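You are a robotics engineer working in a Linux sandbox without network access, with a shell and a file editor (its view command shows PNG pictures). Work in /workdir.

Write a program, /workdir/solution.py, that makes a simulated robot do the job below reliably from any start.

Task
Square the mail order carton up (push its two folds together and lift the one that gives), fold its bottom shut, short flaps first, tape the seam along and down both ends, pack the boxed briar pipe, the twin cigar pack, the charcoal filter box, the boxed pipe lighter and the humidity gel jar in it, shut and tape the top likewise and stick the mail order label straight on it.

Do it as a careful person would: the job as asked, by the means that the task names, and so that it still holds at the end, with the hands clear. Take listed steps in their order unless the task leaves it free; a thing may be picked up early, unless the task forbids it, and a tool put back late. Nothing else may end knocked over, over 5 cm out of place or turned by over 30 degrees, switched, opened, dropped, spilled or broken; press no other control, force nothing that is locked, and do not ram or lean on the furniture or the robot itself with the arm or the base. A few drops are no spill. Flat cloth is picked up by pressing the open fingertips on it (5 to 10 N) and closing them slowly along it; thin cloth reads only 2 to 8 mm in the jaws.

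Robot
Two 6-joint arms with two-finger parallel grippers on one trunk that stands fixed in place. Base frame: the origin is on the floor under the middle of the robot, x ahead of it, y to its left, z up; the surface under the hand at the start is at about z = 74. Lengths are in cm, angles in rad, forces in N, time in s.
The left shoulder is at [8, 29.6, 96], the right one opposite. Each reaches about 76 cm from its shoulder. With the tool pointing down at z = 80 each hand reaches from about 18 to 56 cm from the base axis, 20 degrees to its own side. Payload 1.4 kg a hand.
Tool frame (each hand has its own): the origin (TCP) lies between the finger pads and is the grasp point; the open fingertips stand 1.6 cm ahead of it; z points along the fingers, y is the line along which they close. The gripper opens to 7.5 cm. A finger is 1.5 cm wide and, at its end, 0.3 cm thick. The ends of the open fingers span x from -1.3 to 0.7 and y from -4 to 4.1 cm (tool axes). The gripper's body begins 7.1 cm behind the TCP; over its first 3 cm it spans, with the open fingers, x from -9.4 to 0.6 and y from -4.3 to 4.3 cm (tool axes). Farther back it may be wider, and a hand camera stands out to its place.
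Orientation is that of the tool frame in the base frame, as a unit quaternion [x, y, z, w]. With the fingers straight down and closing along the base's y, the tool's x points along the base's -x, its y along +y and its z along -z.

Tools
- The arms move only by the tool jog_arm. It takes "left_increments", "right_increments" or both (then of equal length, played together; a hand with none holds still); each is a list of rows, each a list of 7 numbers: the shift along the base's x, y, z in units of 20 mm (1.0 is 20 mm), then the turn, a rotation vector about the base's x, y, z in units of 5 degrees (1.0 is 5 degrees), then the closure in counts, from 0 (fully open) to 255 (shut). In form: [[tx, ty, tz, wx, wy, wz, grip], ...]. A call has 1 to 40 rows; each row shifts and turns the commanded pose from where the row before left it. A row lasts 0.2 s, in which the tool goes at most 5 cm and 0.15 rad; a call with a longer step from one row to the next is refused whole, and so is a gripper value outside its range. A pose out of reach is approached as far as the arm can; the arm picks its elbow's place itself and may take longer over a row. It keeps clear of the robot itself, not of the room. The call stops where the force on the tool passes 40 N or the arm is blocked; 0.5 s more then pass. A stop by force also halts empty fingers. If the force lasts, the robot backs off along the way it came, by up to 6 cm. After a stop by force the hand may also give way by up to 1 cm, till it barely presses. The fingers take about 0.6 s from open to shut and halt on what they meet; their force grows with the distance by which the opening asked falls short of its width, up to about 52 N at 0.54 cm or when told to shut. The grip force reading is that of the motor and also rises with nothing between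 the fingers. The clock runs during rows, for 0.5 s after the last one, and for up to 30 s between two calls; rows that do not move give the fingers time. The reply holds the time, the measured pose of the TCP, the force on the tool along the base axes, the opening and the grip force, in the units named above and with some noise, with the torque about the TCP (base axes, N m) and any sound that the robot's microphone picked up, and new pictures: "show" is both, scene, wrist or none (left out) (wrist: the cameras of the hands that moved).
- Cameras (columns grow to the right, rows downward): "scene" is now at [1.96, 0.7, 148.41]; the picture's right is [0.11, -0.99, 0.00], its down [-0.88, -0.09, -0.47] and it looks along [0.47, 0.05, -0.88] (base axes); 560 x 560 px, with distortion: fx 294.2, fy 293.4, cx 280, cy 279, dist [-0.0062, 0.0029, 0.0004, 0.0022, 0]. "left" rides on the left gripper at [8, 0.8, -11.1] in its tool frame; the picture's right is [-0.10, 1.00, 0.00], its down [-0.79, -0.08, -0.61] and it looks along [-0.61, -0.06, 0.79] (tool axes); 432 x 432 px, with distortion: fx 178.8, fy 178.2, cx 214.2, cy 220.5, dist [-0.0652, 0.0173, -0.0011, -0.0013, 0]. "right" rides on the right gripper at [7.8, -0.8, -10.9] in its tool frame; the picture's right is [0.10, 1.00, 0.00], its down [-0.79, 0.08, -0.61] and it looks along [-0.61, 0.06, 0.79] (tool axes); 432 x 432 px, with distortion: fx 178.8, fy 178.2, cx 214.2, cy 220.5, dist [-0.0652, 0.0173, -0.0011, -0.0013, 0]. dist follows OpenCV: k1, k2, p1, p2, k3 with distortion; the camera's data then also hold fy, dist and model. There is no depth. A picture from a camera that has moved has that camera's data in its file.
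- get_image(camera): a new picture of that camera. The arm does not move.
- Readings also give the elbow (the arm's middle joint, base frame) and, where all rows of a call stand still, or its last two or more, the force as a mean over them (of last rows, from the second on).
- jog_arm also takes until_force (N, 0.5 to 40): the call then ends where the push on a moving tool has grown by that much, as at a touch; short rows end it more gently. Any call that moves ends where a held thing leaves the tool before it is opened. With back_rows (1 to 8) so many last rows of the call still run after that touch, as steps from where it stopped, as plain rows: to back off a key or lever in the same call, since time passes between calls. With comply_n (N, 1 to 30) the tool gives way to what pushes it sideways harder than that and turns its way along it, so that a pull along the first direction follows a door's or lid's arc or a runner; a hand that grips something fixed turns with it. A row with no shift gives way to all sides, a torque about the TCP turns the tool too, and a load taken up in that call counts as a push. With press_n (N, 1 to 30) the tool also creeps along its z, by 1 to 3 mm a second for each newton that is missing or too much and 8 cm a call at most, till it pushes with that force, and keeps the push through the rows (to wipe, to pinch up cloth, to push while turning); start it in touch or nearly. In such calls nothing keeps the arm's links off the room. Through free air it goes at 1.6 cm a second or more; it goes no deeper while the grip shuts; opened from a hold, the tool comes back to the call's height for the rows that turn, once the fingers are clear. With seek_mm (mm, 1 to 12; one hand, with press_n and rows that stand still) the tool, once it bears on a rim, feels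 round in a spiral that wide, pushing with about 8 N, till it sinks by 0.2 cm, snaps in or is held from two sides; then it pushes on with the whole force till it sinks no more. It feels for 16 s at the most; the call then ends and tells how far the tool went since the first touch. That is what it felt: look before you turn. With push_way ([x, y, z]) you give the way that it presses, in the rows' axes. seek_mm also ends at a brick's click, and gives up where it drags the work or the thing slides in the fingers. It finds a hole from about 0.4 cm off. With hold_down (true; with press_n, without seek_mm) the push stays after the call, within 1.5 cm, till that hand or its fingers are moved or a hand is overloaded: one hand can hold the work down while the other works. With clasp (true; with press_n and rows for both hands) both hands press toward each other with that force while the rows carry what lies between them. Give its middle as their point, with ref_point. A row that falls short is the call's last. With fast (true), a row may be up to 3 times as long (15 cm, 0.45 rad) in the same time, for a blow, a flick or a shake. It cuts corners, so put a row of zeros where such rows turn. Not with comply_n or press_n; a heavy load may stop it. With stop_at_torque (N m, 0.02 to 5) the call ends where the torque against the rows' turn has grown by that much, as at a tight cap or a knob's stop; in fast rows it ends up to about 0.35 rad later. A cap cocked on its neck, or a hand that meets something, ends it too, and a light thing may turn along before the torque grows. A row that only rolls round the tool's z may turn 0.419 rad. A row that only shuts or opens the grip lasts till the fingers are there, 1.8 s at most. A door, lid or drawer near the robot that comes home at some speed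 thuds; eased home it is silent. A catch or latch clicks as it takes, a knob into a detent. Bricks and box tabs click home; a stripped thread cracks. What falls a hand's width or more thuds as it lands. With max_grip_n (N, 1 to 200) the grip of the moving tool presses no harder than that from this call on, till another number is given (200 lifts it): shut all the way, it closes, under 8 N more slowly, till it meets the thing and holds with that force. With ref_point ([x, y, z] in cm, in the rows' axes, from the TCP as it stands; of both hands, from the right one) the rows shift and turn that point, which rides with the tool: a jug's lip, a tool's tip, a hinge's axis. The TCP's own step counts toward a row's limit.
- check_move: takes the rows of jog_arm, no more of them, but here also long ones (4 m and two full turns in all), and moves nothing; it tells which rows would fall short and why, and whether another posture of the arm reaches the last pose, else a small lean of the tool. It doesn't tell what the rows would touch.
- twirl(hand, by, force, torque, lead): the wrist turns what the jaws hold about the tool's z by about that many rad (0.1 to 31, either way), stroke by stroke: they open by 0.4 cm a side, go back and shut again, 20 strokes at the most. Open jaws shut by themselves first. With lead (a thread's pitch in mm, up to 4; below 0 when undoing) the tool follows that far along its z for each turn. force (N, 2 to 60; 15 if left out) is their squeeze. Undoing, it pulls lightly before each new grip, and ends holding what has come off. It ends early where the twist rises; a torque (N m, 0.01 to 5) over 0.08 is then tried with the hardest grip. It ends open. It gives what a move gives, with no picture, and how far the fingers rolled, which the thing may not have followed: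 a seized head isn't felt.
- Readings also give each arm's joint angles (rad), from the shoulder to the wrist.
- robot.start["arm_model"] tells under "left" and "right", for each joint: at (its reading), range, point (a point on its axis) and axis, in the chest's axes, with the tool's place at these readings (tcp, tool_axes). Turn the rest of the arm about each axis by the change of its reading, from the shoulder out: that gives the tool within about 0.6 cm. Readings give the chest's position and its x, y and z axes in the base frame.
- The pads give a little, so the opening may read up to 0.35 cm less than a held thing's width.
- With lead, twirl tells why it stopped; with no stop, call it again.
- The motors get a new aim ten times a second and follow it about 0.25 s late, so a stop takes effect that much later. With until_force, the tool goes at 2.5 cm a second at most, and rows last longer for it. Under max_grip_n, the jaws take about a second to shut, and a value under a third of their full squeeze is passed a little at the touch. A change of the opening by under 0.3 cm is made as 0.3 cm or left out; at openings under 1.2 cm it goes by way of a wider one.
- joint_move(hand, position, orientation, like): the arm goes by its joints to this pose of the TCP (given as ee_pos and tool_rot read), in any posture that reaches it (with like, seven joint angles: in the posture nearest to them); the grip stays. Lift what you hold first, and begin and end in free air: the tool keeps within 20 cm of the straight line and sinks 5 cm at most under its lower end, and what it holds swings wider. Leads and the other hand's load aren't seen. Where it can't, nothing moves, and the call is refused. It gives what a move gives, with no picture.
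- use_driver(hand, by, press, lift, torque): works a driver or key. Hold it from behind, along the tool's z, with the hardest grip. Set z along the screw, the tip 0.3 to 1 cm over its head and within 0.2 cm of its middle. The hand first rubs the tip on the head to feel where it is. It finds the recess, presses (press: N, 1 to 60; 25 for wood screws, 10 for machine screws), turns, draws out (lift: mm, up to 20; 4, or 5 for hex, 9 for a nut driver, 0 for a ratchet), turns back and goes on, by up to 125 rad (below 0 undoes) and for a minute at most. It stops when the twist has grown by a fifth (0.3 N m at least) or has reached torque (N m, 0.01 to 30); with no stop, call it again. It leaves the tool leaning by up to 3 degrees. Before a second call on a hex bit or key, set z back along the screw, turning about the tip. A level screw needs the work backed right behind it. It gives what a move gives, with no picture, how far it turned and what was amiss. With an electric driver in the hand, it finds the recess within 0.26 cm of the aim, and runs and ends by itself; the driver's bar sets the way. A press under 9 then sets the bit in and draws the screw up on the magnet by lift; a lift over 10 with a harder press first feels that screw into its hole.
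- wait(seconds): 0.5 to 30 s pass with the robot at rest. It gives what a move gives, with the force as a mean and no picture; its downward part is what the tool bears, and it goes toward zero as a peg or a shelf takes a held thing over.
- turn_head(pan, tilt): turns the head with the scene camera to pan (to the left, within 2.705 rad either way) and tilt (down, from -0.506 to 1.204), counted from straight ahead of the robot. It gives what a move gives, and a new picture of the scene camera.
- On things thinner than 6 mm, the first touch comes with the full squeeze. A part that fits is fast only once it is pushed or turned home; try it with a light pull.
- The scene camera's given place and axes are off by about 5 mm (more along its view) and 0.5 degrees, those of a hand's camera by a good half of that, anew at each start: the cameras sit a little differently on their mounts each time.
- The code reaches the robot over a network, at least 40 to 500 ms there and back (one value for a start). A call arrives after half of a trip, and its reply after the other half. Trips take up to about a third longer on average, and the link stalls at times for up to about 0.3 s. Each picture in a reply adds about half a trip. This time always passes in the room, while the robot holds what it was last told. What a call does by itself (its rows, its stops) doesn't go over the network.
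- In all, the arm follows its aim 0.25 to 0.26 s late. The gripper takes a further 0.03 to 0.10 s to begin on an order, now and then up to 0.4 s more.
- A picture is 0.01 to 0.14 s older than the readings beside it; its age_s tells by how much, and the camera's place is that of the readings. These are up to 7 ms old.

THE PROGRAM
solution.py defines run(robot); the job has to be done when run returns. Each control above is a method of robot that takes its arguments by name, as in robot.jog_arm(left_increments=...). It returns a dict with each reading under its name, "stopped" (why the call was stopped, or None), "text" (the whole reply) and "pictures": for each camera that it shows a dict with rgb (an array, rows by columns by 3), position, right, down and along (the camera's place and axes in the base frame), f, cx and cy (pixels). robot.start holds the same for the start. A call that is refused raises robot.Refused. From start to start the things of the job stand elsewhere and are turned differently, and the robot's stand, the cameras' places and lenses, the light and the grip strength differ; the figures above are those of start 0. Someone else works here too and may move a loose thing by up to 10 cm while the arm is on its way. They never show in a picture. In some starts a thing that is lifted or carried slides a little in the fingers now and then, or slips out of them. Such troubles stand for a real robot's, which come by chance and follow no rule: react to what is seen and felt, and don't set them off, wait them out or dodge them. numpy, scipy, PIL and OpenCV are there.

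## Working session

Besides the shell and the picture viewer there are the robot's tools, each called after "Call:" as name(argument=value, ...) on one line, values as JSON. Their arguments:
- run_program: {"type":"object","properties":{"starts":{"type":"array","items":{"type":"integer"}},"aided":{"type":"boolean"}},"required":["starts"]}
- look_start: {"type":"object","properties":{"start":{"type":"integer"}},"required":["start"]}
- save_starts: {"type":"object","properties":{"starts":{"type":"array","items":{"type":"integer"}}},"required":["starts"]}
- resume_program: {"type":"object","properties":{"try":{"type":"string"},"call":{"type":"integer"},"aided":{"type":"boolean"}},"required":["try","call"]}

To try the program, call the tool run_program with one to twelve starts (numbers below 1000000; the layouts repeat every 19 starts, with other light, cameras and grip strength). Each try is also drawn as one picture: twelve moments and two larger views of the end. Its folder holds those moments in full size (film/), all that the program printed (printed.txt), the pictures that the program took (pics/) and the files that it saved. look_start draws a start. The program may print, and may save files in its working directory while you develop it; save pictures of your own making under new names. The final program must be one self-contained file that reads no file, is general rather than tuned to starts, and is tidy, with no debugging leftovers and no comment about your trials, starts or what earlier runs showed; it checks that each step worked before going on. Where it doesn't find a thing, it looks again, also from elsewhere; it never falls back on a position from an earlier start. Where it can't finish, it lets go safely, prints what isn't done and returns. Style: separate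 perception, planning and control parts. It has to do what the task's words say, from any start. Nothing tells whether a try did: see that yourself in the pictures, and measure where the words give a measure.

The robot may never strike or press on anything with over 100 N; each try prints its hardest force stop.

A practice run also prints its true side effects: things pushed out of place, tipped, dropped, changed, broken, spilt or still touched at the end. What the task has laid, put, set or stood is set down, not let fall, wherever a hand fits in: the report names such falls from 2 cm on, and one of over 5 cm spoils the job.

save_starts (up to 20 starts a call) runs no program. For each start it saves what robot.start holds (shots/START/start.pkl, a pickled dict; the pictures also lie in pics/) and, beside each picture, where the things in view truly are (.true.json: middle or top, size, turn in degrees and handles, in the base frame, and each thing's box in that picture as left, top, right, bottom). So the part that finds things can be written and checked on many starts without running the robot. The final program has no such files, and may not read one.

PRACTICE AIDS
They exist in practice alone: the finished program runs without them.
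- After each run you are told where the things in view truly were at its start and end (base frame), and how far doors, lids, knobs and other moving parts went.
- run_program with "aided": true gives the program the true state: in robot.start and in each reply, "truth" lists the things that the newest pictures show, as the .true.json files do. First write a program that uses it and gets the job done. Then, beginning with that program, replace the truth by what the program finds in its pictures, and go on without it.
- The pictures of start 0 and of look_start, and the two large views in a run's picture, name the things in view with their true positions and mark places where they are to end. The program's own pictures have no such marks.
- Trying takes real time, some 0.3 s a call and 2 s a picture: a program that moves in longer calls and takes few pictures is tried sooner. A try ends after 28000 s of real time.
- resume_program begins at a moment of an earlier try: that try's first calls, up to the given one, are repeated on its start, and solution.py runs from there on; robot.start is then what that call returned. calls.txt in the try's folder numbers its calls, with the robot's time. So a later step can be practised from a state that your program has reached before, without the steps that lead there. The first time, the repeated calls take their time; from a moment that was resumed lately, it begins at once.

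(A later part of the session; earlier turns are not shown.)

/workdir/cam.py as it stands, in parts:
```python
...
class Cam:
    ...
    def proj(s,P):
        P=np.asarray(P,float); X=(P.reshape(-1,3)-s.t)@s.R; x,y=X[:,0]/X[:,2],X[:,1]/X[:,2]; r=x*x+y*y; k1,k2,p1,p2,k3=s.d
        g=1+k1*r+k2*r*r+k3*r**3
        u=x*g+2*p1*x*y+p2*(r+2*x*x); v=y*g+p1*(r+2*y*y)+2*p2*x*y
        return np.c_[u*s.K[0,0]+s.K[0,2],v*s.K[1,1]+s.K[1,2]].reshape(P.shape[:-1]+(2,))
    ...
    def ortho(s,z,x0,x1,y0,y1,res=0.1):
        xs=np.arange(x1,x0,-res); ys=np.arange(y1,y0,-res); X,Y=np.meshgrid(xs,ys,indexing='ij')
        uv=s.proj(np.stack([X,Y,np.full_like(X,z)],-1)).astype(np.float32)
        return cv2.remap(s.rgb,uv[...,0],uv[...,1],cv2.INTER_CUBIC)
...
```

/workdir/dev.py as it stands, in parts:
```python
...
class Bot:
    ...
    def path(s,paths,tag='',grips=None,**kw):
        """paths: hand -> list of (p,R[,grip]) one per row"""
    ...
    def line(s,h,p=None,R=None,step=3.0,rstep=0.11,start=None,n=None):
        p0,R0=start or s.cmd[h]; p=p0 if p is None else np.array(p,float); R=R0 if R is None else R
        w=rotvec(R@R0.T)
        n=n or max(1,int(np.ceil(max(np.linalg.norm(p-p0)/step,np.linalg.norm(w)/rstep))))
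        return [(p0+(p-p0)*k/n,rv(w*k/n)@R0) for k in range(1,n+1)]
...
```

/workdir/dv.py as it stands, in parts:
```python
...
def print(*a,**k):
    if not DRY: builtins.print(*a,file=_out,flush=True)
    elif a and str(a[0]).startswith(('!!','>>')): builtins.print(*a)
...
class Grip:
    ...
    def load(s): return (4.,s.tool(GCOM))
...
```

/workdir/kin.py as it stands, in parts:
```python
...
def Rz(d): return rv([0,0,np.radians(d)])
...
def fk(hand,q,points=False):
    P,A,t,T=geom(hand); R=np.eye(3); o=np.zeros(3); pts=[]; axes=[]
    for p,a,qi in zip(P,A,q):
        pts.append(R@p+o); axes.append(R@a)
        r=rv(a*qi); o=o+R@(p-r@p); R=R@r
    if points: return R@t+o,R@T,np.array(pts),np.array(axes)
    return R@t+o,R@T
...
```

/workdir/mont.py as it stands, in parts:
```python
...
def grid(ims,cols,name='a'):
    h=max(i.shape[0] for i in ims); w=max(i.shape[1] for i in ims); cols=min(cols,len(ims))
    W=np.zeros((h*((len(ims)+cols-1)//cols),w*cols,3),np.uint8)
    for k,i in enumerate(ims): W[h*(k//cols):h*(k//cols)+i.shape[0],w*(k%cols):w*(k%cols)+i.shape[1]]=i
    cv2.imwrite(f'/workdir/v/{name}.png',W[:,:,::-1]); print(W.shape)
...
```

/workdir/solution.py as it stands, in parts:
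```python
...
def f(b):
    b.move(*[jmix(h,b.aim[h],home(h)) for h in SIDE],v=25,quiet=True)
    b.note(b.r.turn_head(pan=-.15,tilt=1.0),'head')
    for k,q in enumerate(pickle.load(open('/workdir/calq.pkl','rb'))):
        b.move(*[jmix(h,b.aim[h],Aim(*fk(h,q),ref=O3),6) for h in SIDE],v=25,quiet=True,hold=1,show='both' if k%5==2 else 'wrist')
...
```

View /workdir/v/a.png

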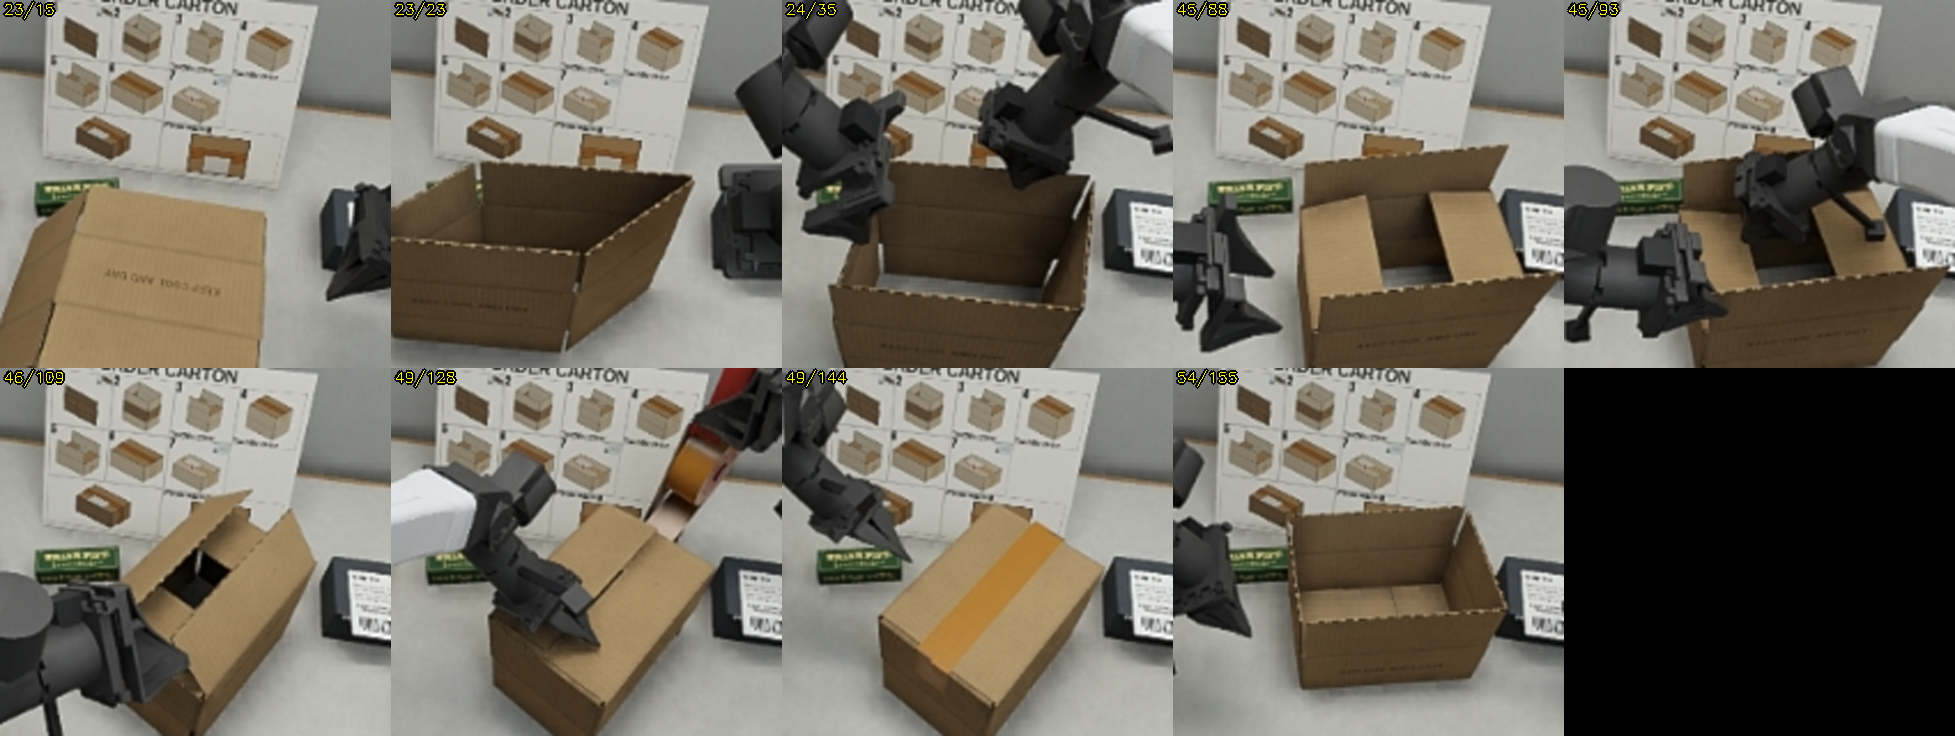

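```bash
cd /workdir && cat > /tmp/a.py <<'E'
import pickle,glob,numpy as np,sys
sys.path.insert(0,'/workdir')
from kin import *
np.set_printoptions(precision=2,suppress=True)
D=pickle.load(open('scenes.pkl','rb')); acc={}
for k,d in D.items():
    T=d['T']; c=np.array(T['carton']['centre']); e=np.array(T['back wall']['pivot'])-c; yaw=np.degrees(np.arctan2(e[1],e[0])); R=Rz(yaw)
    for n,t in T.items():
        if 'pivot' in t:
            for f in('centre','pivot'): acc.setdefault((n,f),[]).append(R.T@(np.array(t[f])-c))
            if 'handles' in t: acc.setdefault((n,'h'),[]).append(R.T@(np.array(t['handles'][0])-c))
for n in sorted({k[0] for k in acc}):
    if 'top' not in n: print(n,*[(f,np.mean(acc[n,f],0)) for f in('centre','pivot','h') if (n,f) in acc])
print(D[0]['T']['carton'],D[0]['T']['left wall']['now'],[ (k,d['T']['leaflet']) for k,d in D.items() if 'leaflet' in d['T']][:2])
L=pickle.load(open(glob.glob('runs/024_*')[0]+'/log.pkl','rb')); T=L[27]['state']['T']; c=np.array(T['inside']['top']); R=Rz(T['inside']['yaw']); c[2]=74
for t in L[27]['truth']:
    if 'carton' in t['name']: print(t['name'][18:],t.get('now'),*[(f,R.T@(np.array(t[f])-c)) for f in('centre','pivot','top') if f in t])
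E
python3 /tmp/a.py
```

```text
Traceback (most recent call last):
  File "/tmp/a.py", line 7, in <module>
    T=d['T']; c=np.array(T['carton']['centre']); e=np.array(T['back wall']['pivot'])-c; yaw=np.degrees(np.arctan2(e[1],e[0])); R=Rz(yaw)
                         ~^^^^^^^^^^
KeyError: 'carton'
```

```bash
cd /workdir && sed -i "s/    T=d\['T'\]; c=np.array(T\['carton'\]/    if 'carton' not in d['T']: continue\n    T=d['T']; c=np.array(T['carton']/" /tmp/a.py && python3 /tmp/a.py
```

```text
back bottom flap ('centre', array([16.99, -9.38,  1.  ])) ('pivot', array([16.99, -5.06,  1.  ])) ('h', array([ 21.05, -12.85,   1.  ]))
back wall ('centre', array([16.99,  0.02,  1.  ])) ('pivot', array([29.49,  0.  ,  0.8 ]))
front bottom flap ('centre', array([-0.  , -9.37,  0.  ])) ('pivot', array([ 0.01, -5.05,  0.  ])) ('h', array([ -4.07, -12.85,   0.  ]))
left bottom flap ('centre', array([-4.  , -8.99,  0.7 ])) ('pivot', array([-4.  , -4.67,  0.7 ])) ('h', array([ -1.29, -12.46,   0.8 ]))
left wall ('centre', array([-4.02,  0.02,  0.7 ])) ('pivot', array([4.49, 0.02, 0.8 ]))
right bottom flap ('centre', array([21. , -9. ,  0.3])) ('pivot', array([20.99, -4.66,  0.3 ])) ('h', array([ 18.26, -12.46,   0.2 ]))
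right wall ('centre', array([21.01, -0.01,  0.3 ])) ('pivot', array([12.49, -0.  ,  0.1 ]))
{'name': 'mail order carton', 'centre': [42.8, -0.1, 74.2], 'size': [25.0, 10.1, 0.4], 'yaw': -88.0, 'tilt': 0, 'foot_top_z': [74.0, 74.3]} 2.0 [(10, {'name': 'carton leaflet', 'centre': [84.4, -27.4, 87.3], 'size': [42.0, 19.3, 26.5], 'yaw': -101.0, 'tilt': 0, 'foot_top_z': [74.0, 100.5]}), (11, {'name': 'carton leaflet', 'centre': [73.3, 9.4, 87.3], 'size': [42.0, 19.3, 26.5], 'yaw': -90.0, 'tilt': 0, 'foot_top_z': [74.0, 100.5]})]
 None ('centre', array([ 0.1, -8.7, 13.6]))
inside None ('top', array([ 0. ,  0. , 18.1]))
left bottom flap 3.6 ('centre', array([-12.3,   0.1,  22.6])) ('pivot', array([-12.6,   0. ,  18.3]))
back bottom flap 2.2 ('centre', array([ 0.2,  8.5, 23. ])) ('pivot', array([ 0.1,  8.6, 18.7]))
left wall 89.5 ('centre', array([-12.6,   0. ,  13.6])) ('pivot', array([-12.3,   8.6,  13.6]))
right bottom flap -0.3 ('centre', array([12.8, -0. , 22.6])) ('pivot', array([12.8, -0. , 18.3]))
back wall 90.5 ('centre', array([ 0.1,  8.6, 13.6])) ('pivot', array([12.7,  8.5, 13.6]))
front bottom flap 0.0 ('centre', array([ 0.1, -8.7, 23. ])) ('pivot', array([ 0.1, -8.7, 18.7]))
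right wall 89.5 ('centre', array([12.8, -0. , 13.6])) ('pivot', array([12.5, -8.6, 13.6]))
left top flap -1.1 ('centre', array([-12.6,   0. ,   4.7])) ('pivot', array([-12.6,   0. ,   9. ]))
back top flap 0.5 ('centre', array([0.1, 8.6, 4.3])) ('pivot', array([0.1, 8.6, 8.6]))
```

```bash
cd /workdir && cat > /tmp/a.py <<'E'
import pickle,glob,numpy as np,sys,cv2
sys.path.insert(0,'/workdir')
from cam import *; from mont import grid,label
np.set_printoptions(precision=2,suppress=True,linewidth=200)
D=pickle.load(open('scenes.pkl','rb')); acc={}; ims=[]
def white(rgb):
    p=rgb[::3,::3].reshape(-1,3).astype(float)+1; v=p.mean(1); c=np.log(p/v[:,None]); k=(v>np.percentile(v,60))&(p.max(1)<250); m=np.zeros(3)
    for r in(.2,.1,.05,.03):
        j=k&(np.linalg.norm(c-m,axis=1)<r); m=np.median(c[j],0)
    return np.exp(m)
for k,d in D.items():
    C=Cam(d['pic']); T=d['T']; im=C.rgb.astype(float)
    o=C.ortho(74,38,60,-40,20,1).reshape(-1,3).astype(float); s=np.ptp(o,axis=1)/o.max(1); tb=np.median(o[(s<.22)&(o.max(1)>90)],0); w=white(C.rgb)
    print(k,tb,np.log(tb/tb.mean()/w),end=' | ' if k%3<2 else '\n'); im=im/tb
    row=[]
    for n in('boxed briar pipe','twin cigar pack','charcoal filter box','boxed pipe lighter','humidity gel jar','label','red tape gun'):
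        if n not in T: row.append(np.zeros((192,192,3),np.uint8)); continue
        u,v=C.proj(T[n]['centre']); sz=96 if 'gun' in n else 48
        row.append(cv2.resize(cv2.getRectSubPix(np.clip(im*180,0,255).astype(np.uint8),(sz,sz),(round(u)+.5,round(v)+.5)),(192,192),interpolation=cv2.INTER_NEAREST))
    if k in(0,3,10,11,17): ims+=row
grid(ims,7)
E
python3 /tmp/a.py
```

```text
0 [223. 210. 193.] [ 0.02 -0.   -0.01] | 1 [182. 191. 188.] [ 0.02  0.   -0.02] | 2 [179. 187. 190.] [ 0.02 -0.   -0.02]
3 [188. 183. 168.] [ 0.02 -0.   -0.02] | 4 [187. 185. 175.] [ 0.02  0.   -0.02] | 5 [203. 195. 174.] [ 0.01 -0.   -0.01]
6 [192. 186. 174.] [ 0.01  0.   -0.01] | 7 [187. 184. 179.] [ 0.01 -0.   -0.01] | 8 [213. 210. 202.] [ 0.01 -0.   -0.01]
9 [176. 176. 168.] [ 0.02  0.   -0.02] | 10 [195. 201. 196.] [ 0.02 -0.   -0.02] | 11 [219. 206. 191.] [ 0.01 -0.   -0.01]
12 [179. 183. 172.] [ 0.01  0.   -0.02] | 13 [182. 181. 179.] [ 0.02 -0.   -0.02] | 14 [198. 200. 199.] [ 0.02 -0.   -0.02]
15 [209.  201.  184.5] [ 0.02  0.   -0.02] | 16 [167. 161. 149.] [ 0.02  0.   -0.02] | 17 [176. 178. 165.] [ 0.02  0.   -0.02]
18 [188. 185. 173.] [ 0.01  0.   -0.02] | (960, 1344, 3)
```

View /workdir/v/a.png

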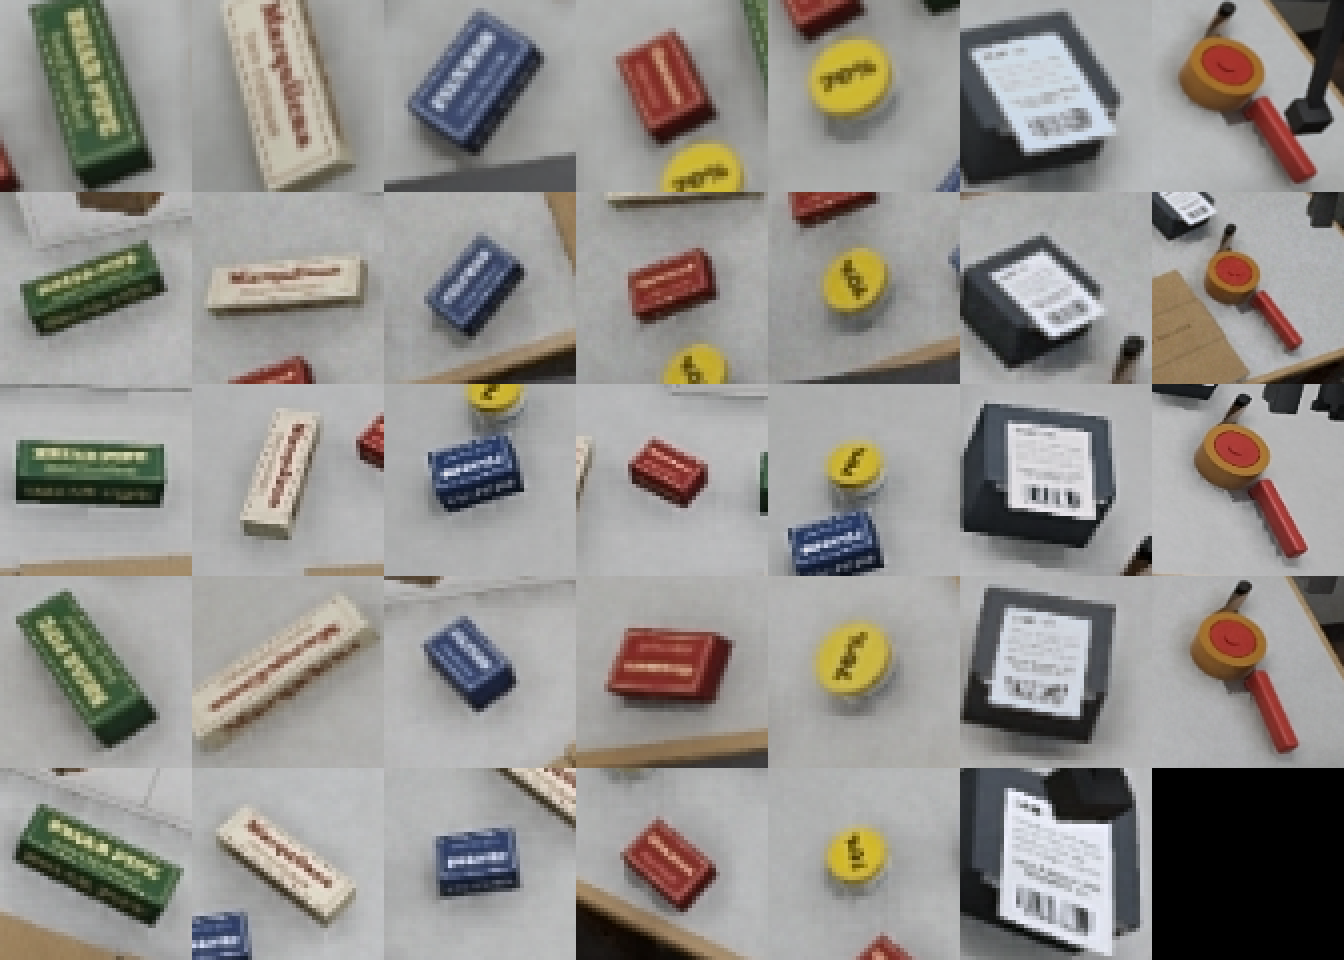

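```bash
mkdir -p /workdir/src && cd /workdir && cat > src/10_geometry.py <<'E'
"""Erects a mail order carton, tapes it, packs five goods, closes it and labels it.

Parts: geometry and arm model, perception, planning, control, and the job's steps.
Lengths are in cm, forces in N, joint angles in rad and all other angles in degrees.
"""
import itertools
from dataclasses import dataclass, field, replace

import cv2
import numpy as np
from scipy.spatial.transform import Rotation

# ======================================================================================
# Geometry
# ======================================================================================

X, Y, Z = np.eye(3)
ZERO = np.zeros(3)
DOWN = np.diag([-1.0, 1.0, -1.0])
TABLE_Z = 74.0


def sind(angle):
    return np.sin(np.radians(angle))


def cosd(angle):
    return np.cos(np.radians(angle))


def wrap(angle, period=360.0):
    return (angle + period / 2) % period - period / 2


def norm(vector):
    return np.linalg.norm(vector, axis=-1)


def unit(vector):
    return np.asarray(vector, float) / norm(vector)[..., None]


def heading(vector):
    return float(np.degrees(np.arctan2(vector[1], vector[0])))


def turn(axis, radians):
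    """Rotation matrices about one unit axis, for one angle or an array of them."""
    x, y, z = axis
    cross = np.array([[0, -z, y], [z, 0, -x], [-y, x, 0]], float)
    angle = np.asarray(radians, float)[..., None, None]
    return np.eye(3) + np.sin(angle) * cross + (1 - np.cos(angle)) * (cross @ cross)


def rot_x(angle):
    return turn(X, np.radians(angle))


def rot_y(angle):
    return turn(Y, np.radians(angle))


def rot_z(angle):
    return turn(Z, np.radians(angle))


def from_rotvec(vector):
    angle = norm(vector)
    return turn(vector / angle, angle) if angle > 1e-12 else np.eye(3)


def to_rotvec(matrix):
    return Rotation.from_matrix(matrix).as_rotvec()


def frame(z, x):
    """Axes with the given z, and x as near to the given one as can be."""
    z = unit(z)
    x = unit(x - z * (z @ x))
    return np.c_[x, np.cross(z, x), z]


def corners(xs, ys, zs):
    return np.array(list(itertools.product(xs, ys, zs)), float)


def cylinder(x, y, radius, heights):
    return np.array([[x + radius * cosd(a), y + radius * sind(a), z]
                     for a in range(0, 360, 15) for z in heights])


def placed(solids, x, y, yaw, z=TABLE_Z):
    rotation = rot_z(yaw).T
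    return [solid @ rotation + (x, y, z) for solid in solids]


# ======================================================================================
# Arm model
# ======================================================================================

LEFT, RIGHT = "left", "right"
SIDE = {LEFT: 1.0, RIGHT: -1.0}
JOINT_LOW = np.array([-2.583, -1.536, 0.3, -1.536, 0.035, -2.059])
JOINT_HIGH = np.array([3.019, 2.059, 3.054, 1.536, 3.107, 2.059])
SERVO_STIFFNESS = np.array([80.0, 80.0, 80.0, 10.0, 10.0, 10.0])


def shoulder(hand):
    return np.array([6.0, 30.0 * SIDE[hand], 96.0])


def chain(hand, joints):
    """TCP, tool axes, joint places and joint axes, for one posture or an array of them."""
    s = SIDE[hand]
    joints = np.asarray(joints, float)
    links = np.array([[0, 0, 0], [2, 0, 0], [0, 0, 26.4], [-6, 0, 24.5], [0, 0, 7.4], [0, 0, 0]])
    rotation = np.broadcast_to(np.eye(3), joints.shape[:-1] + (3, 3))
    point, points, axes = shoulder(hand), [], []
    for k, axis in enumerate((-s * Z, Y, Y, Y, -s * X, Y)):
        point = point + rotation @ links[k]
        points.append(point)
        axes.append(rotation @ axis)
        rotation = rotation @ turn(axis, joints[..., k])
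    tcp = point + rotation @ np.array([4.4, -16.63 * s, 0])
    return tcp, rotation @ rot_x(90 * s), np.stack(points, -2), np.stack(axes, -2)


def posture(hand, tcp, axes):
    """Joint angles for tool poses, and how far (rad) they are inside their ranges."""
    s = SIDE[hand]
    wrist = tcp - 4.4 * axes[..., 0] - 16.63 * axes[..., 2] - shoulder(hand)
    azimuth = np.arctan2(wrist[..., 1], wrist[..., 0])
    local = turn(Z, -azimuth) @ axes
    pitch = (np.arctan2(local[..., 0, 2], local[..., 2, 2]) + 1.25) % (2 * np.pi) - 1.25
    out = norm(wrist[..., :2]) - 2 - 7.4 * np.sin(pitch)
    up = wrist[..., 2] - 7.4 * np.cos(pitch)
    upper, fore = 26.4, np.hypot(6, 24.5)
    stretch = (out ** 2 + up ** 2 - upper ** 2 - fore ** 2) / (2 * upper * fore)
    bend = np.arccos(np.clip(stretch, -1, 1))
    lift = np.arctan2(out, up) - np.arctan2(fore * np.sin(bend), upper + fore * np.cos(bend))
    elbow = bend + np.arctan2(6, 24.5)
    across = np.cos(pitch)[..., None] * local[..., 0, :] - np.sin(pitch)[..., None] * local[..., 2, :]
    joints = np.stack([-s * azimuth, lift, elbow, pitch - lift - elbow,
                       np.arccos(np.clip(-s * local[..., 1, 2], -1, 1)),
                       s * np.arctan2(across[..., 1], across[..., 0])], -1)
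    margin = np.minimum(joints - JOINT_LOW, JOINT_HIGH - joints).min(-1)
    return joints, margin - np.maximum(np.abs(stretch) - 1, 0)


def leverage(points, axes, at):
    """Joint torques (N m) for each newton of a force that acts at a point."""
    return np.cross(axes, at - points) / 100


E
cat > src/20_vision.py <<'E'
# ======================================================================================
# Perception: pictures and outline fitting
# ======================================================================================

# Ranges of hue, saturation and brightness, with the table's white as 1.
COLOURS = {
    "card": ((18, 48), (0.27, 1), (0.06, 9)),
    "tape": ((22, 44), (0.62, 1), (0.15, 9)),
    "red": ((-20, 14), (0.42, 1), (0.15, 9)),
    "gun": ((-20, 44), (0.5, 1), (0.15, 9)),
    "yellow": ((45, 66), (0.5, 1), (0.45, 9)),
    "green": ((68, 160), (0.25, 1), (0.06, 9)),
    "blue": ((200, 240), (0.36, 1), (0.2, 9)),
    "cream": ((-20, 62), (0.09, 1), (0.3, 9)),
    "dark": ((-60, 300), (0, 0.55), (0, 0.58)),
    "white": ((-60, 300), (0, 0.2), (0.58, 9)),
}


class View:
    """A picture, balanced to the white of the room, with the camera that took it."""

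    def __init__(self, picture):
        self.position = np.array(picture["position"], float)
        self.axes = frame(np.array(picture["along"], float), np.array(picture["right"], float))
        self.focal = np.array([picture["f"], picture.get("fy", picture["f"])], float)
        self.centre = np.array([picture["cx"], picture["cy"]], float)
        self.distortion = np.array(picture.get("dist", np.zeros(5)), float)
        rgb = np.asarray(picture["rgb"], np.float32)
        self.rgb = (rgb / self.white_of(rgb)).astype(np.float32)
        self.hsv = cv2.cvtColor(cv2.GaussianBlur(self.rgb, (0, 0), 0.6), cv2.COLOR_RGB2HSV)
        self.hidden = np.zeros(rgb.shape[:2], np.float32)
        self.masks = {}

    @staticmethod
    def white_of(rgb):
        pixels = rgb[::3, ::3].reshape(-1, 3) + 1
        level = pixels.mean(1)
        tint = np.log(pixels / level[:, None])
        bright = (level > np.percentile(level, 60)) & (pixels.max(1) < 255)
        cast = ZERO
        for radius in (0.25, 0.1, 0.05):
            near = bright & (norm(tint - cast) < radius)
            cast = np.median(tint[near], 0) if near.any() else cast
        return np.exp(cast + (0.012, 0, -0.012)) * np.percentile(level, 92)

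    def mask(self, colour):
        if colour not in self.masks:
            hue = (self.hsv[..., 0] + 60) % 360 - 60
            inside = np.ones(hue.shape, bool)
            for values, (low, high) in zip((hue, self.hsv[..., 1], self.hsv[..., 2]), COLOURS[colour]):
                inside &= (values >= low) & (values <= high)
            self.masks[colour] = inside.astype(np.float32)
        return self.masks[colour]

    def project(self, points):
        """Pixels of points; those far out of the field of view land outside the picture."""
        local = (points - self.position) @ self.axes
        depth = np.maximum(local[..., 2], 0.5 * norm(local[..., :2]) + 1e-6)
        x, y = local[..., 0] / depth, local[..., 1] / depth
        k1, k2, p1, p2, k3 = self.distortion
        r = x * x + y * y
        gain = 1 + r * (k1 + r * (k2 + r * k3))
        bent = np.stack([x * gain + 2 * p1 * x * y + p2 * (r + 2 * x * x),
                         y * gain + 2 * p2 * x * y + p1 * (r + 2 * y * y)], -1)
        return bent * self.focal + self.centre

    def on_level(self, pixels, z):
        """Where the rays through pixels meet the height z."""
        flat = (np.asarray(pixels, float).reshape(-1, 1, 2) - self.centre) / self.focal
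        flat = cv2.undistortPoints(flat, np.eye(3), self.distortion).reshape(-1, 2)
        rays = np.c_[flat, np.ones(len(flat))] @ self.axes.T
        return self.position + rays * (z - self.position[2]) / np.minimum(rays[:, 2:], -1e-3)

    @staticmethod
    def sample(image, pixels, outside=0.0):
        grid = np.asarray(pixels, np.float32)
        values = cv2.remap(image, grid.reshape(len(grid), -1, 2), None, cv2.INTER_LINEAR,
                           borderMode=cv2.BORDER_CONSTANT, borderValue=outside)
        return values.reshape(grid.shape[:-1] + image.shape[2:])

    def visible(self, pixels):
        return self.sample(self.hidden, pixels, outside=1.0) < 0.01

    def share(self, colour, points):
        """The share of the visible points that show a colour; NaN if few are visible."""
        pixels = self.project(points)
        seen = self.visible(pixels)
        return float(self.sample(self.mask(colour), pixels)[seen].mean()) if seen.mean() > 0.3 else np.nan


class Outline:
    """Points on the silhouette of convex solids, matched to the edges of a colour in a view."""

    def __init__(self, view, solids, colour, reach):
        self.first, self.second, self.part = self.trace(view, solids)
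        self.count = 0
        self.normals = self.targets = np.zeros((0, 2))
        if len(self.part):
            self.match(view, solids, colour, reach)

    @staticmethod
    def trace(view, solids):
        def flatten(points):
            rays = points - view.position
            return rays[:, :2] / np.maximum(-rays[:, 2:], 0.5)

        vertices = np.vstack(solids)
        flat = flatten(vertices)
        first, second, part, hulls, offset = [], [], [], [], 0
        for solid in solids:
            hull = offset + cv2.convexHull(flat[offset:offset + len(solid)].astype(np.float32),
                                           returnPoints=False)[:, 0]
            offset += len(solid)
            hulls.append(flat[hull])
            for i, j in zip(hull, np.roll(hull, -1)):
                length = norm(vertices[i] - vertices[j])
                count = int(np.clip(length / 0.8 + 0.5, 0, 60))
                first += [i] * count
                second += [j] * count
                part += list((np.arange(count) + 0.5) / max(count, 1))
        first, second, part = np.array(first, int), np.array(second, int), np.array(part)[:, None]
        along = flat[second] - flat[first] + 1e-9
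        beside = flatten(vertices[first] * (1 - part) + vertices[second] * part)
        free = np.ones(len(part), bool)
        for step in (0.004, 0.02):
            probes = beside + step * unit(along[:, ::-1] * (1, -1))
            for hull in hulls[:len(hulls) * (len(hulls) > 1)]:
                edges, rays = np.roll(hull, -1, 0) - hull, probes[:, None] - hull
                free &= ~(edges[:, 0] * rays[..., 1] > edges[:, 1] * rays[..., 0]).all(1)
        return first[free], second[free], part[free]

    def pixels(self, view, solids, shift=0.0):
        vertices, part = np.vstack(solids), self.part + shift
        return view.project(vertices[self.first] * (1 - part) + vertices[self.second] * part)

    def match(self, view, solids, colour, reach):
        pixels = self.pixels(view, solids)
        along = unit(self.pixels(view, solids, 1e-3) - pixels + 1e-12)
        normals = along[:, ::-1] * (-1, 1)
        steps = np.arange(-reach - 3, reach + 3.1, 0.5)
        lines = pixels[:, None] + steps[:, None] * normals[:, None]
        shades = sum(view.sample(view.rgb, lines + k * along[:, None]) for k in (-1, 0, 1)) / 3
        inside, seen = view.sample(view.mask(colour), lines), view.visible(lines)

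        def at(values, k):
            return values[:, 6 + k:len(steps) - 6 + k]

        def slope(k):
            return norm(at(shades, k + 1) + at(shades, k + 2) - at(shades, k - 1) - at(shades, k - 2))

        before, peak, after = slope(-1), slope(0), slope(1)
        border = np.maximum(at(inside, -3), at(inside, -5)) * (1 - at(inside, 5))
        score = np.sqrt(peak) * (border > 0.5) * (peak >= before) * (peak >= after)
        score *= at(seen, -5) * at(seen, 5) * np.exp(-0.5 * (steps[6:-6] / reach) ** 2)
        best = np.arange(len(pixels)), score.argmax(1)
        fine = 0.25 * (after - before)[best] / ((2 * peak - after - before)[best] + 1e-6)
        found = score[best] > 0.25
        self.count = int(view.visible(pixels).sum())
        self.targets = (pixels + (steps[6:-6][best[1]] + fine)[:, None] * normals)[found]
        self.normals = normals[found]
        self.first, self.second, self.part = self.first[found], self.second[found], self.part[found]

    def misses(self, view, solids):
        return ((self.pixels(view, solids) - self.targets) * self.normals).sum(1)


@dataclass
class Fit:
    values: np.ndarray
    support: float
    spread: np.ndarray


def fit_outlines(model, guess, doubt, reaches=(12, 8, 5, 3, 2, 2), prior=None):
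    """Fits the values of model(values) -> [(view, solids, colour)] to the views' edges.

    The fit's support is the share of the visible outline that lies on an edge.
    """
    values, doubt = np.array(guess, float), np.array(doubt, float)
    prior = values.copy() if prior is None else prior
    for reach in reaches:
        outlines = [Outline(*term, reach) for term in model(values)]

        def misses(trial):
            return np.concatenate([line.misses(*term[:2]) for line, term in zip(outlines, model(trial))])

        miss = misses(values)
        slopes = np.stack([(misses(values + step) - miss) / 1e-3 for step in 1e-3 * np.diag(doubt)], 1)
        change, scale = np.zeros(len(values)), max(0.25 * reach, 0.5)
        for widen in (3, 2, 1.5, 1, 1):
            weights = 1 / (1 + ((miss + slopes @ change) / (scale * widen)) ** 2) ** 2 / (2 * scale) ** 2
            normal = slopes.T @ (slopes * weights[:, None]) + np.eye(len(values))
            change = -np.linalg.solve(normal, slopes.T @ (weights * miss) + (values - prior) / doubt)
        values += change * doubt
    hits = (np.abs(misses(values)) < 1.2).sum()
    return Fit(values, hits / max(sum(line.count for line in outlines), 12),
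               np.sqrt(np.diag(np.linalg.inv(normal))) * doubt)


E
cat > src/25_things.py <<'E'
# ======================================================================================
# Perception: the things of the job
# ======================================================================================

LENGTH, WIDTH, WALL, FLAP, BOARD = 25.0, 17.0, 10.1, 8.6, 0.35
GOODS = {
    "pipe box": ("green", (14.0, 4.8, 3.8)),
    "cigar pack": ("cream", (14.0, 4.4, 2.6)),
    "filter box": ("blue", (7.0, 4.5, 3.5)),
    "lighter box": ("red", (6.5, 4.2, 2.8)),
    "gel jar": ("yellow", (4.9, 4.9, 3.9)),
}


def good_solids(name):
    length, width, height = GOODS[name][1]
    if name == "gel jar":
        return [cylinder(0, 0, width / 2, (height - 1.0, height))]
    return [corners((-length / 2, length / 2), (-width / 2, width / 2), (0, height))]


def tube_solids(shear=90.0, upper=(0, 0, 0, 0), lower=(0, 0, 0, 0)):
    """The carton's boards about its middle, the tube along z and the long walls along y.

    The flaps' bends are listed for the near, right, far and left wall.
    """
    skew = WIDTH / 2 * np.array([sind(shear), -cosd(shear), 0])
    folds = [LENGTH / 2 * a * Y + b * skew for a, b in ((1, -1), (-1, -1), (-1, 1), (1, 1))]
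    solids = []
    for k in range(4):
        start, end = folds[k], folds[(k + 1) % 4]
        along, length = unit(end - start), norm(end - start)
        out = np.array([along[1], -along[0], 0])
        solids.append(start + corners((0, length), (0, BOARD), (-WALL / 2, WALL / 2)) @ [along, out, Z])
        for up, bend in ((Z, upper[k]), (-Z, lower[k])):
            hinge = start + BOARD / 2 * out + (WALL / 2 - 0.4 * (k % 2)) * up
            axes = [along, cosd(bend) * out + sind(bend) * up, cosd(bend) * up - sind(bend) * out]
            solids.append(hinge + corners((0.3, length - 0.3), (-BOARD / 2, BOARD / 2), (0, FLAP)) @ axes)
    return solids


def lying_solids(shear=2.2):
    """The carton lying on its front wall, about that wall's middle."""
    lift = np.array([0, -WIDTH / 2 * cosd(shear), BOARD + WIDTH / 2 * sind(shear)])
    boards = [solid @ rot_y(-90).T + lift for solid in tube_solids(shear)]
    return [np.vstack(boards[k:k + 3]) for k in range(0, 12, 3)]


E
cat > lib.py <<'E'
"""dev: loads src parts into one namespace"""
import glob
for _f in sorted(glob.glob('/workdir/src/*.py')): exec(compile(open(_f).read(),_f,'exec'))
import pickle
from mont import grid,label as caption
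np.set_printoptions(precision=2,suppress=True,linewidth=190)
NAMES={'pipe box':'boxed briar pipe','cigar pack':'twin cigar pack','filter box':'charcoal filter box','lighter box':'boxed pipe lighter','gel jar':'humidity gel jar'}
def show_fit(view,terms,sc=2,crop=None,reach=2):
    im=cv2.resize(np.clip(view.rgb*190,0,255).astype(np.uint8),None,fx=sc,fy=sc,interpolation=cv2.INTER_CUBIC)
    for so,col in terms:
        o=Outline(view,so,col,reach); t=o.targets; o.first,o.second,o.part=o.trace(view,so)
        for P,c in((o.pixels(view,so),(255,0,255)),(t,(0,255,0))):
            for u,v in P: cv2.circle(im,(int(((u+.5)*sc-.5)*8),int(((v+.5)*sc-.5)*8)),6,c,-1,cv2.LINE_AA,3)
    return im if crop is None else im[int(crop[1]*sc):int(crop[3]*sc),int(crop[0]*sc):int(crop[2]*sc)]
E
cat > /tmp/a.py <<'E'
import sys; sys.path.insert(0,'/workdir')
from lib import *
import kin,time
rng=np.random.default_rng(0)
for h in SIDE:
    q=rng.uniform([-1,0,.5,-1.4,.2,-2],[1,1.2,2.2,1.4,2.9,2]); p,R=kin.fk(h,q); c=chain(h,q); print(np.abs(c[0]-p).max(),np.abs(c[1]-R).max(),posture(h,p,R)[0]-q)
D=pickle.load(open('scenes.pkl','rb')); ims=[]; FL=lying_solids()
for k,d in D.items():
    V=View(d['pic']); T=d['T']; p0,R0=V.position,V.axes
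    a,b=np.array(T['back wall']['pivot']),np.array(T['left wall']['centre']); yaw=heading(a-b)+90; c=a+29.49*rot_z(yaw)@Y
    S=[(placed(FL,c[0],c[1],yaw),'card')]+[(placed(good_solids(n),*T[m]['centre'][:2],T[m]['yaw']),GOODS[n][0]) for n,m in NAMES.items()]
    def model(x):
        V.position=p0+x[:3]; V.axes=from_rotvec(np.radians(x[3:]))@R0; return [(V,*s) for s in S]
    t=time.time(); f=fit_outlines(model,np.zeros(6),[.5,.5,.7,.5,.5,.5]); model(f.values)
    print(k,f.values,round(f.support,2),np.array([np.median(Outline(V,*s,2).misses(V,s[0])) for s in S]),round(time.time()-t,2))
    if k in(3,10): ims.append(show_fit(V,S,4,(100,200,340,380)))
grid(ims,2)
E
python3 /tmp/a.py
```

```text
2.842170943040401e-14 2.914335439641036e-16 [-0.  0. -0.  0.  0.  0.]
7.105427357601002e-14 3.3306690738754696e-16 [ 0.  0.  0. -0. -0.  0.]
0 [-0.59  0.04  0.72 -0.18  0.27 -0.23] 0.88 [0.03 0.03 0.32 1.77 0.13 0.15] 0.07
1 [ 0.48  0.05 -1.2   0.05  0.13 -0.17] 0.94 [-0.01  0.17  0.27  0.15  0.1   0.4 ] 0.08
2 [-0.94  0.19  0.85 -0.25  0.07  0.21] 0.84 [0.16 0.2  0.24 0.49 0.26 0.4 ] 0.08
3 [-0.27 -0.19  1.03 -0.15 -0.07  0.19] 0.77 [0.05 0.25 0.24 0.14 0.28 0.29] 0.07
4 [-0.09  0.02  0.47 -0.16  0.01 -0.06] 0.92 [ 0.01 -0.03  0.28  0.07  0.29  0.15] 0.07
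5 [-0.12 -0.42  0.63 -0.47  0.07 -0.39] 0.83 [-0.07  0.16  0.47  2.1   0.41  0.25] 0.07
6 [ 0.02 -0.16  0.3   0.08  0.11  0.27] 0.93 [-0.06  0.35  0.28  0.44  0.44  0.18] 0.07
7 [-0.49  0.31  1.09  0.03  0.17 -0.05] 0.91 [0.01 0.36 0.55 0.21 0.41 0.17] 0.08
8 [-0.37 -0.02  0.91  0.17  0.08  0.2 ] 0.8 [-0.02  0.53  0.51  0.25  0.38  0.08] 0.07
9 [-0.34  0.16  0.91  0.57  0.27  0.06] 0.93 [-0.03  0.23  0.37  0.5   0.05  0.22] 0.06
10 [-0.31 -0.09 -0.05  0.09  0.13 -0.22] 0.88 [0.   0.25 0.1  0.44 0.34 0.29] 0.07
11 [-0.21 -0.37  0.27  0.27  0.36 -0.6 ] 0.83 [-0.08 -0.07  0.59  0.33  0.03  0.09] 0.07
12 [ 0.29 -0.25  0.17 -0.19 -0.52 -0.49] 0.84 [0.01 0.27 0.26 0.32 0.28 0.18] 0.07
13 [ 0.19 -0.03 -0.38  0.04 -0.08  0.57] 0.92 [-0.03  0.41  0.27  0.32  0.18  0.2 ] 0.08
14 [-0.44  0.07  0.94 -0.27  0.06 -0.02] 0.94 [0.04 0.35 0.24 0.19 0.22 0.16] 0.08
15 [-0.83  0.47  1.18  0.74  0.32 -0.09] 0.75 [0.01 0.32 0.3  0.24 0.24 0.28] 0.07
16 [ 0.02  0.18 -0.15  0.2  -0.12  0.09] 0.93 [0.02 0.29 0.15 0.43 0.07 0.15] 0.06
17 [ 0.26  0.08 -0.16 -0.12 -0.03  0.11] 0.66 [-0.01  0.27  0.2   0.09  0.02  0.22] 0.05
18 [ 0.05 -0.17  0.2  -0.28  0.11 -0.03] 0.85 [-0.03  0.06  0.46  0.3   0.29  0.47] 0.07
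(720, 1920, 3)
```

View /workdir/v/a.png

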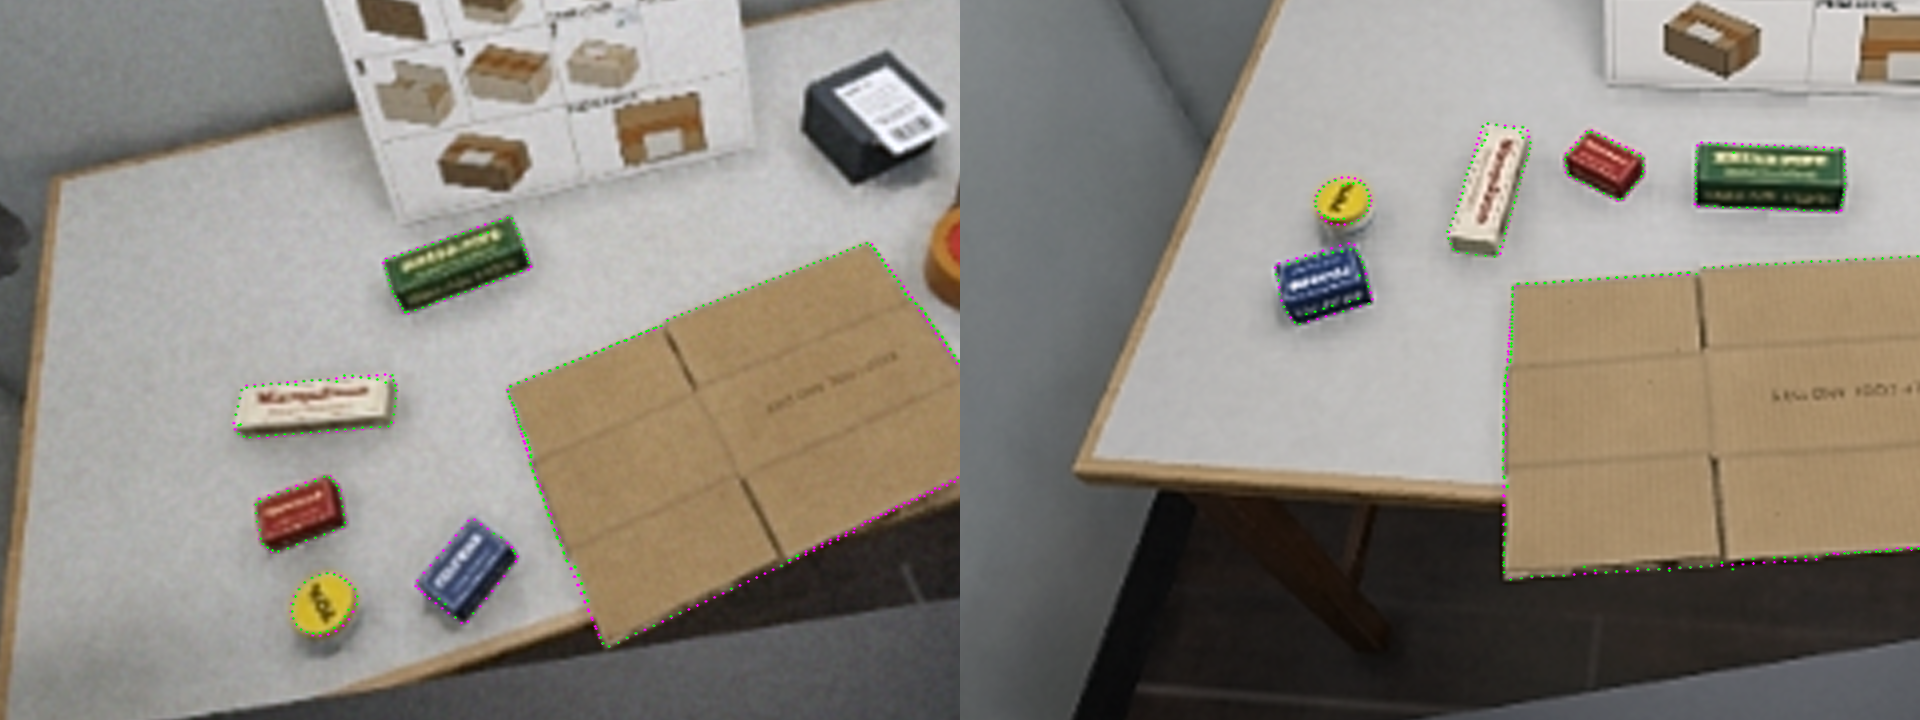

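```bash
cd /workdir && python3 - <<'E'
import re
p='src/20_vision.py'; s=open(p).read()
s=s.replace("""        shades = sum(view.sample(view.rgb, lines + k * along[:, None]) for k in (-1, 0, 1)) / 3
""","""        shades = sum(view.sample(view.light, lines + k * along[:, None]) for k in (-1, 0, 1)) / 3
""")
s=s.replace("""        self.hsv = cv2""","""        self.light = self.rgb ** 2.2
        self.hsv = cv2""").replace("score[best] > 0.25","score[best] > 0.3")
open(p,'w').write(s)
E
cat > idf.py <<'E'
import sys; sys.path.insert(0,'/workdir')
from lib import *
D=pickle.load(open('/workdir/scenes.pkl','rb')); FL=lying_solids()
def scene(T):
    a,b=np.array(T['back wall']['pivot']),np.array(T['left wall']['centre']); yaw=heading(a-b)+90; c=a+29.49*rot_z(yaw)@Y
    return [(placed(FL,c[0],c[1],yaw),'card')]+[(placed(good_solids(n),*T[m]['centre'][:2],T[m]['yaw']),GOODS[n][0]) for n,m in NAMES.items() if 'cigar' not in n]
def campose(V,S,doubt,reaches=(12,8,5,3,2,2),x0=np.zeros(6)):
    p0,R0=V.position,V.axes
    def model(x):
        V.position=p0+x[:3]; V.axes=from_rotvec(np.radians(x[3:]))@R0; return [(V,*s) for s in S]
    f=fit_outlines(model,x0,doubt,reaches); model(f.values); return f
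def table(V):
    xs,ys=np.meshgrid(np.arange(-20,125.),np.arange(-110,90.),indexing='ij'); P=np.stack([xs,ys,0*xs+74],-1)
    m=V.sample(V.mask('card'),V.project(P)); m=m-cv2.morphologyEx(m,cv2.MORPH_OPEN,np.ones((6,6))); pts=P[m>.4]; best=(0,)
    for yaw in np.arange(-45,45,1.):
        q=pts@rot_z(yaw); r=[]
        for k,L in((0,70),(1,130)):
            h=np.convolve(np.bincount((q[:,k]+200).astype(int),minlength=400),[1,1,1],'same'); s=np.sqrt(h[:-L])+np.sqrt(h[L:]); r.append((s.max(),s.argmax()-199.5+L/2))
        best=max(best,(r[0][0]+r[1][0],*(rot_z(yaw)@[r[0][1],r[1][1],0])[:2],yaw))
    so=lambda x:placed([corners((-x[3]/2,x[3]/2),(-x[4]/2,x[4]/2),(0,))],*x[:3])
    f=fit_outlines(lambda x:[(V,so(x),'white')],[*best[1:],68,128],[3,3,3,5,5],(8,5,3,2,2)); return f,so(f.values)
if __name__=='__main__':
    for k,d in D.items():
        V=View(d['pic']); S=scene(d['T']); f=campose(V,S,[.5,.5,.7,.5,.5,.5]); t,_=table(V)
        lf=d['T'].get('leaflet')
        print(k,f.values,round(f.support,2),np.array([np.median(Outline(V,*s,2).misses(V,s[0])) for s in S]),t.values,round(t.support,2),lf and (rot_z(t.values[2]).T@(np.array(lf['centre'])-[*t.values[:2],0]))[:2],lf and round(lf['yaw']+90-t.values[2]))
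E
python3 idf.py
```

```text
0 [-0.5   0.05  0.69 -0.15  0.32 -0.26] 0.87 [ 0.01 -0.09  0.8  -0.03  0.24] [ 53.45  -8.92   5.02  67.1  126.99] 0.71 None None
1 [ 0.58  0.02 -1.2   0.08  0.19 -0.21] 0.94 [-0.03  0.05 -0.07 -0.01  0.27] [ 51.4  -23.13  -8.18  67.35 127.17] 0.74 None None
2 [-0.96  0.24  0.8  -0.19  0.03  0.09] 0.82 [ 0.12 -0.01  0.23  0.1   0.16] [ 67.65  -5.08   5.09  67.49 128.01] 0.63 None None
3 [-0.32 -0.18  0.97 -0.1  -0.11  0.12] 0.72 [ 0.02  0.09 -0.03  0.1   0.17] [ 59.1   -3.23  10.18  67.21 127.06] 0.7 None None
4 [-0.07 -0.02  0.4  -0.13  0.   -0.07] 0.9 [-0.01 -0.1  -0.05  0.16  0.23] [ 51.57 -19.05 -13.14  67.29 127.02] 0.75 None None
5 [-0.18 -0.5   0.51 -0.41  0.   -0.41] 0.8 [-0.11 -0.03  2.12  0.16  0.21] [ 65.6  -15.1    4.1   66.98 127.77] 0.7 None None
6 [-0.08 -0.24  0.25  0.12  0.06  0.3 ] 0.93 [-0.09  0.11  0.12  0.18 -0.12] [ 62.28 -12.1   -5.69  67.28 127.27] 0.81 None None
7 [-0.52  0.2   0.94  0.09  0.11 -0.02] 0.9 [-0.    0.1   0.03  0.13  0.46] [ 59.63  -5.83   4.47  67.16 127.03] 0.83 None None
8 [-0.51  0.    0.73  0.19 -0.05  0.15] 0.77 [-0.07  0.26 -0.06  0.12 -0.02] [ 61.46 -13.22  -4.5   67.32 127.21] 0.7 None None
9 [-0.42  0.16  0.78  0.59  0.19  0.03] 0.91 [-0.05  0.06  0.28 -0.07  0.3 ] [ 52.76  -7.25  -7.87  67.22 127.05] 0.71 None None
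10 [-0.35 -0.04 -0.13  0.06  0.09 -0.22] 0.84 [-0.03  0.13  0.08  0.19  0.01] [ 62.46 -27.56 -12.64  67.49 127.24] 0.65 [21.37  4.95] 2
11 [-0.19 -0.2   0.2   0.16  0.37 -0.61] 0.81 [-0.09 -0.15  0.19 -0.02  0.21] [ 52.45  -3.1   -2.28  67.11 126.89] 0.77 [20.33 13.32] 2
12 [ 0.28 -0.27  0.03 -0.19 -0.56 -0.48] 0.8 [-0.    0.1   0.04  0.04  0.03] [ 49.27 -20.11  -9.92  67.34 127.16] 0.67 [21.81  6.06] 0
13 [ 0.16 -0.06 -0.43  0.11 -0.09  0.52] 0.92 [-0.05  0.15  0.08 -0.03  0.05] [ 54.7   -2.51   0.59  67.32 127.19] 0.84 [17.7   8.93] -3
14 [-0.54 -0.03  0.82 -0.16 -0.03 -0.06] 0.94 [ 0.02  0.13 -0.01  0.08  0.18] [ 64.09  -7.41  -3.33  67.27 127.07] 0.89 None None
15 [-0.72  0.52  1.19  0.75  0.37 -0.15] 0.75 [-0.03  0.19  0.09  0.06 -0.06] [ 63.71 -24.43  -7.57  67.07 126.89] 0.66 None None
16 [-0.01  0.16 -0.21  0.23 -0.17  0.08] 0.92 [-0.02  0.14  0.18 -0.05  0.32] [ 55.14 -25.   -12.58  67.29 127.12] 0.71 [21.88  6.01] 1
17 [ 0.24  0.1  -0.21 -0.14 -0.05  0.11] 0.62 [-0.02  0.07 -0.03 -0.05  0.04] [ 34.99 -35.99 -32.26  67.27 128.72] 0.6 [21.87  6.58] 0
18 [ 0.07 -0.19  0.18 -0.25  0.12 -0.07] 0.85 [-0.06 -0.12  0.02  0.09  0.3 ] [ 58.98 -16.26   2.42  67.49 127.2 ] 0.78 None None
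```

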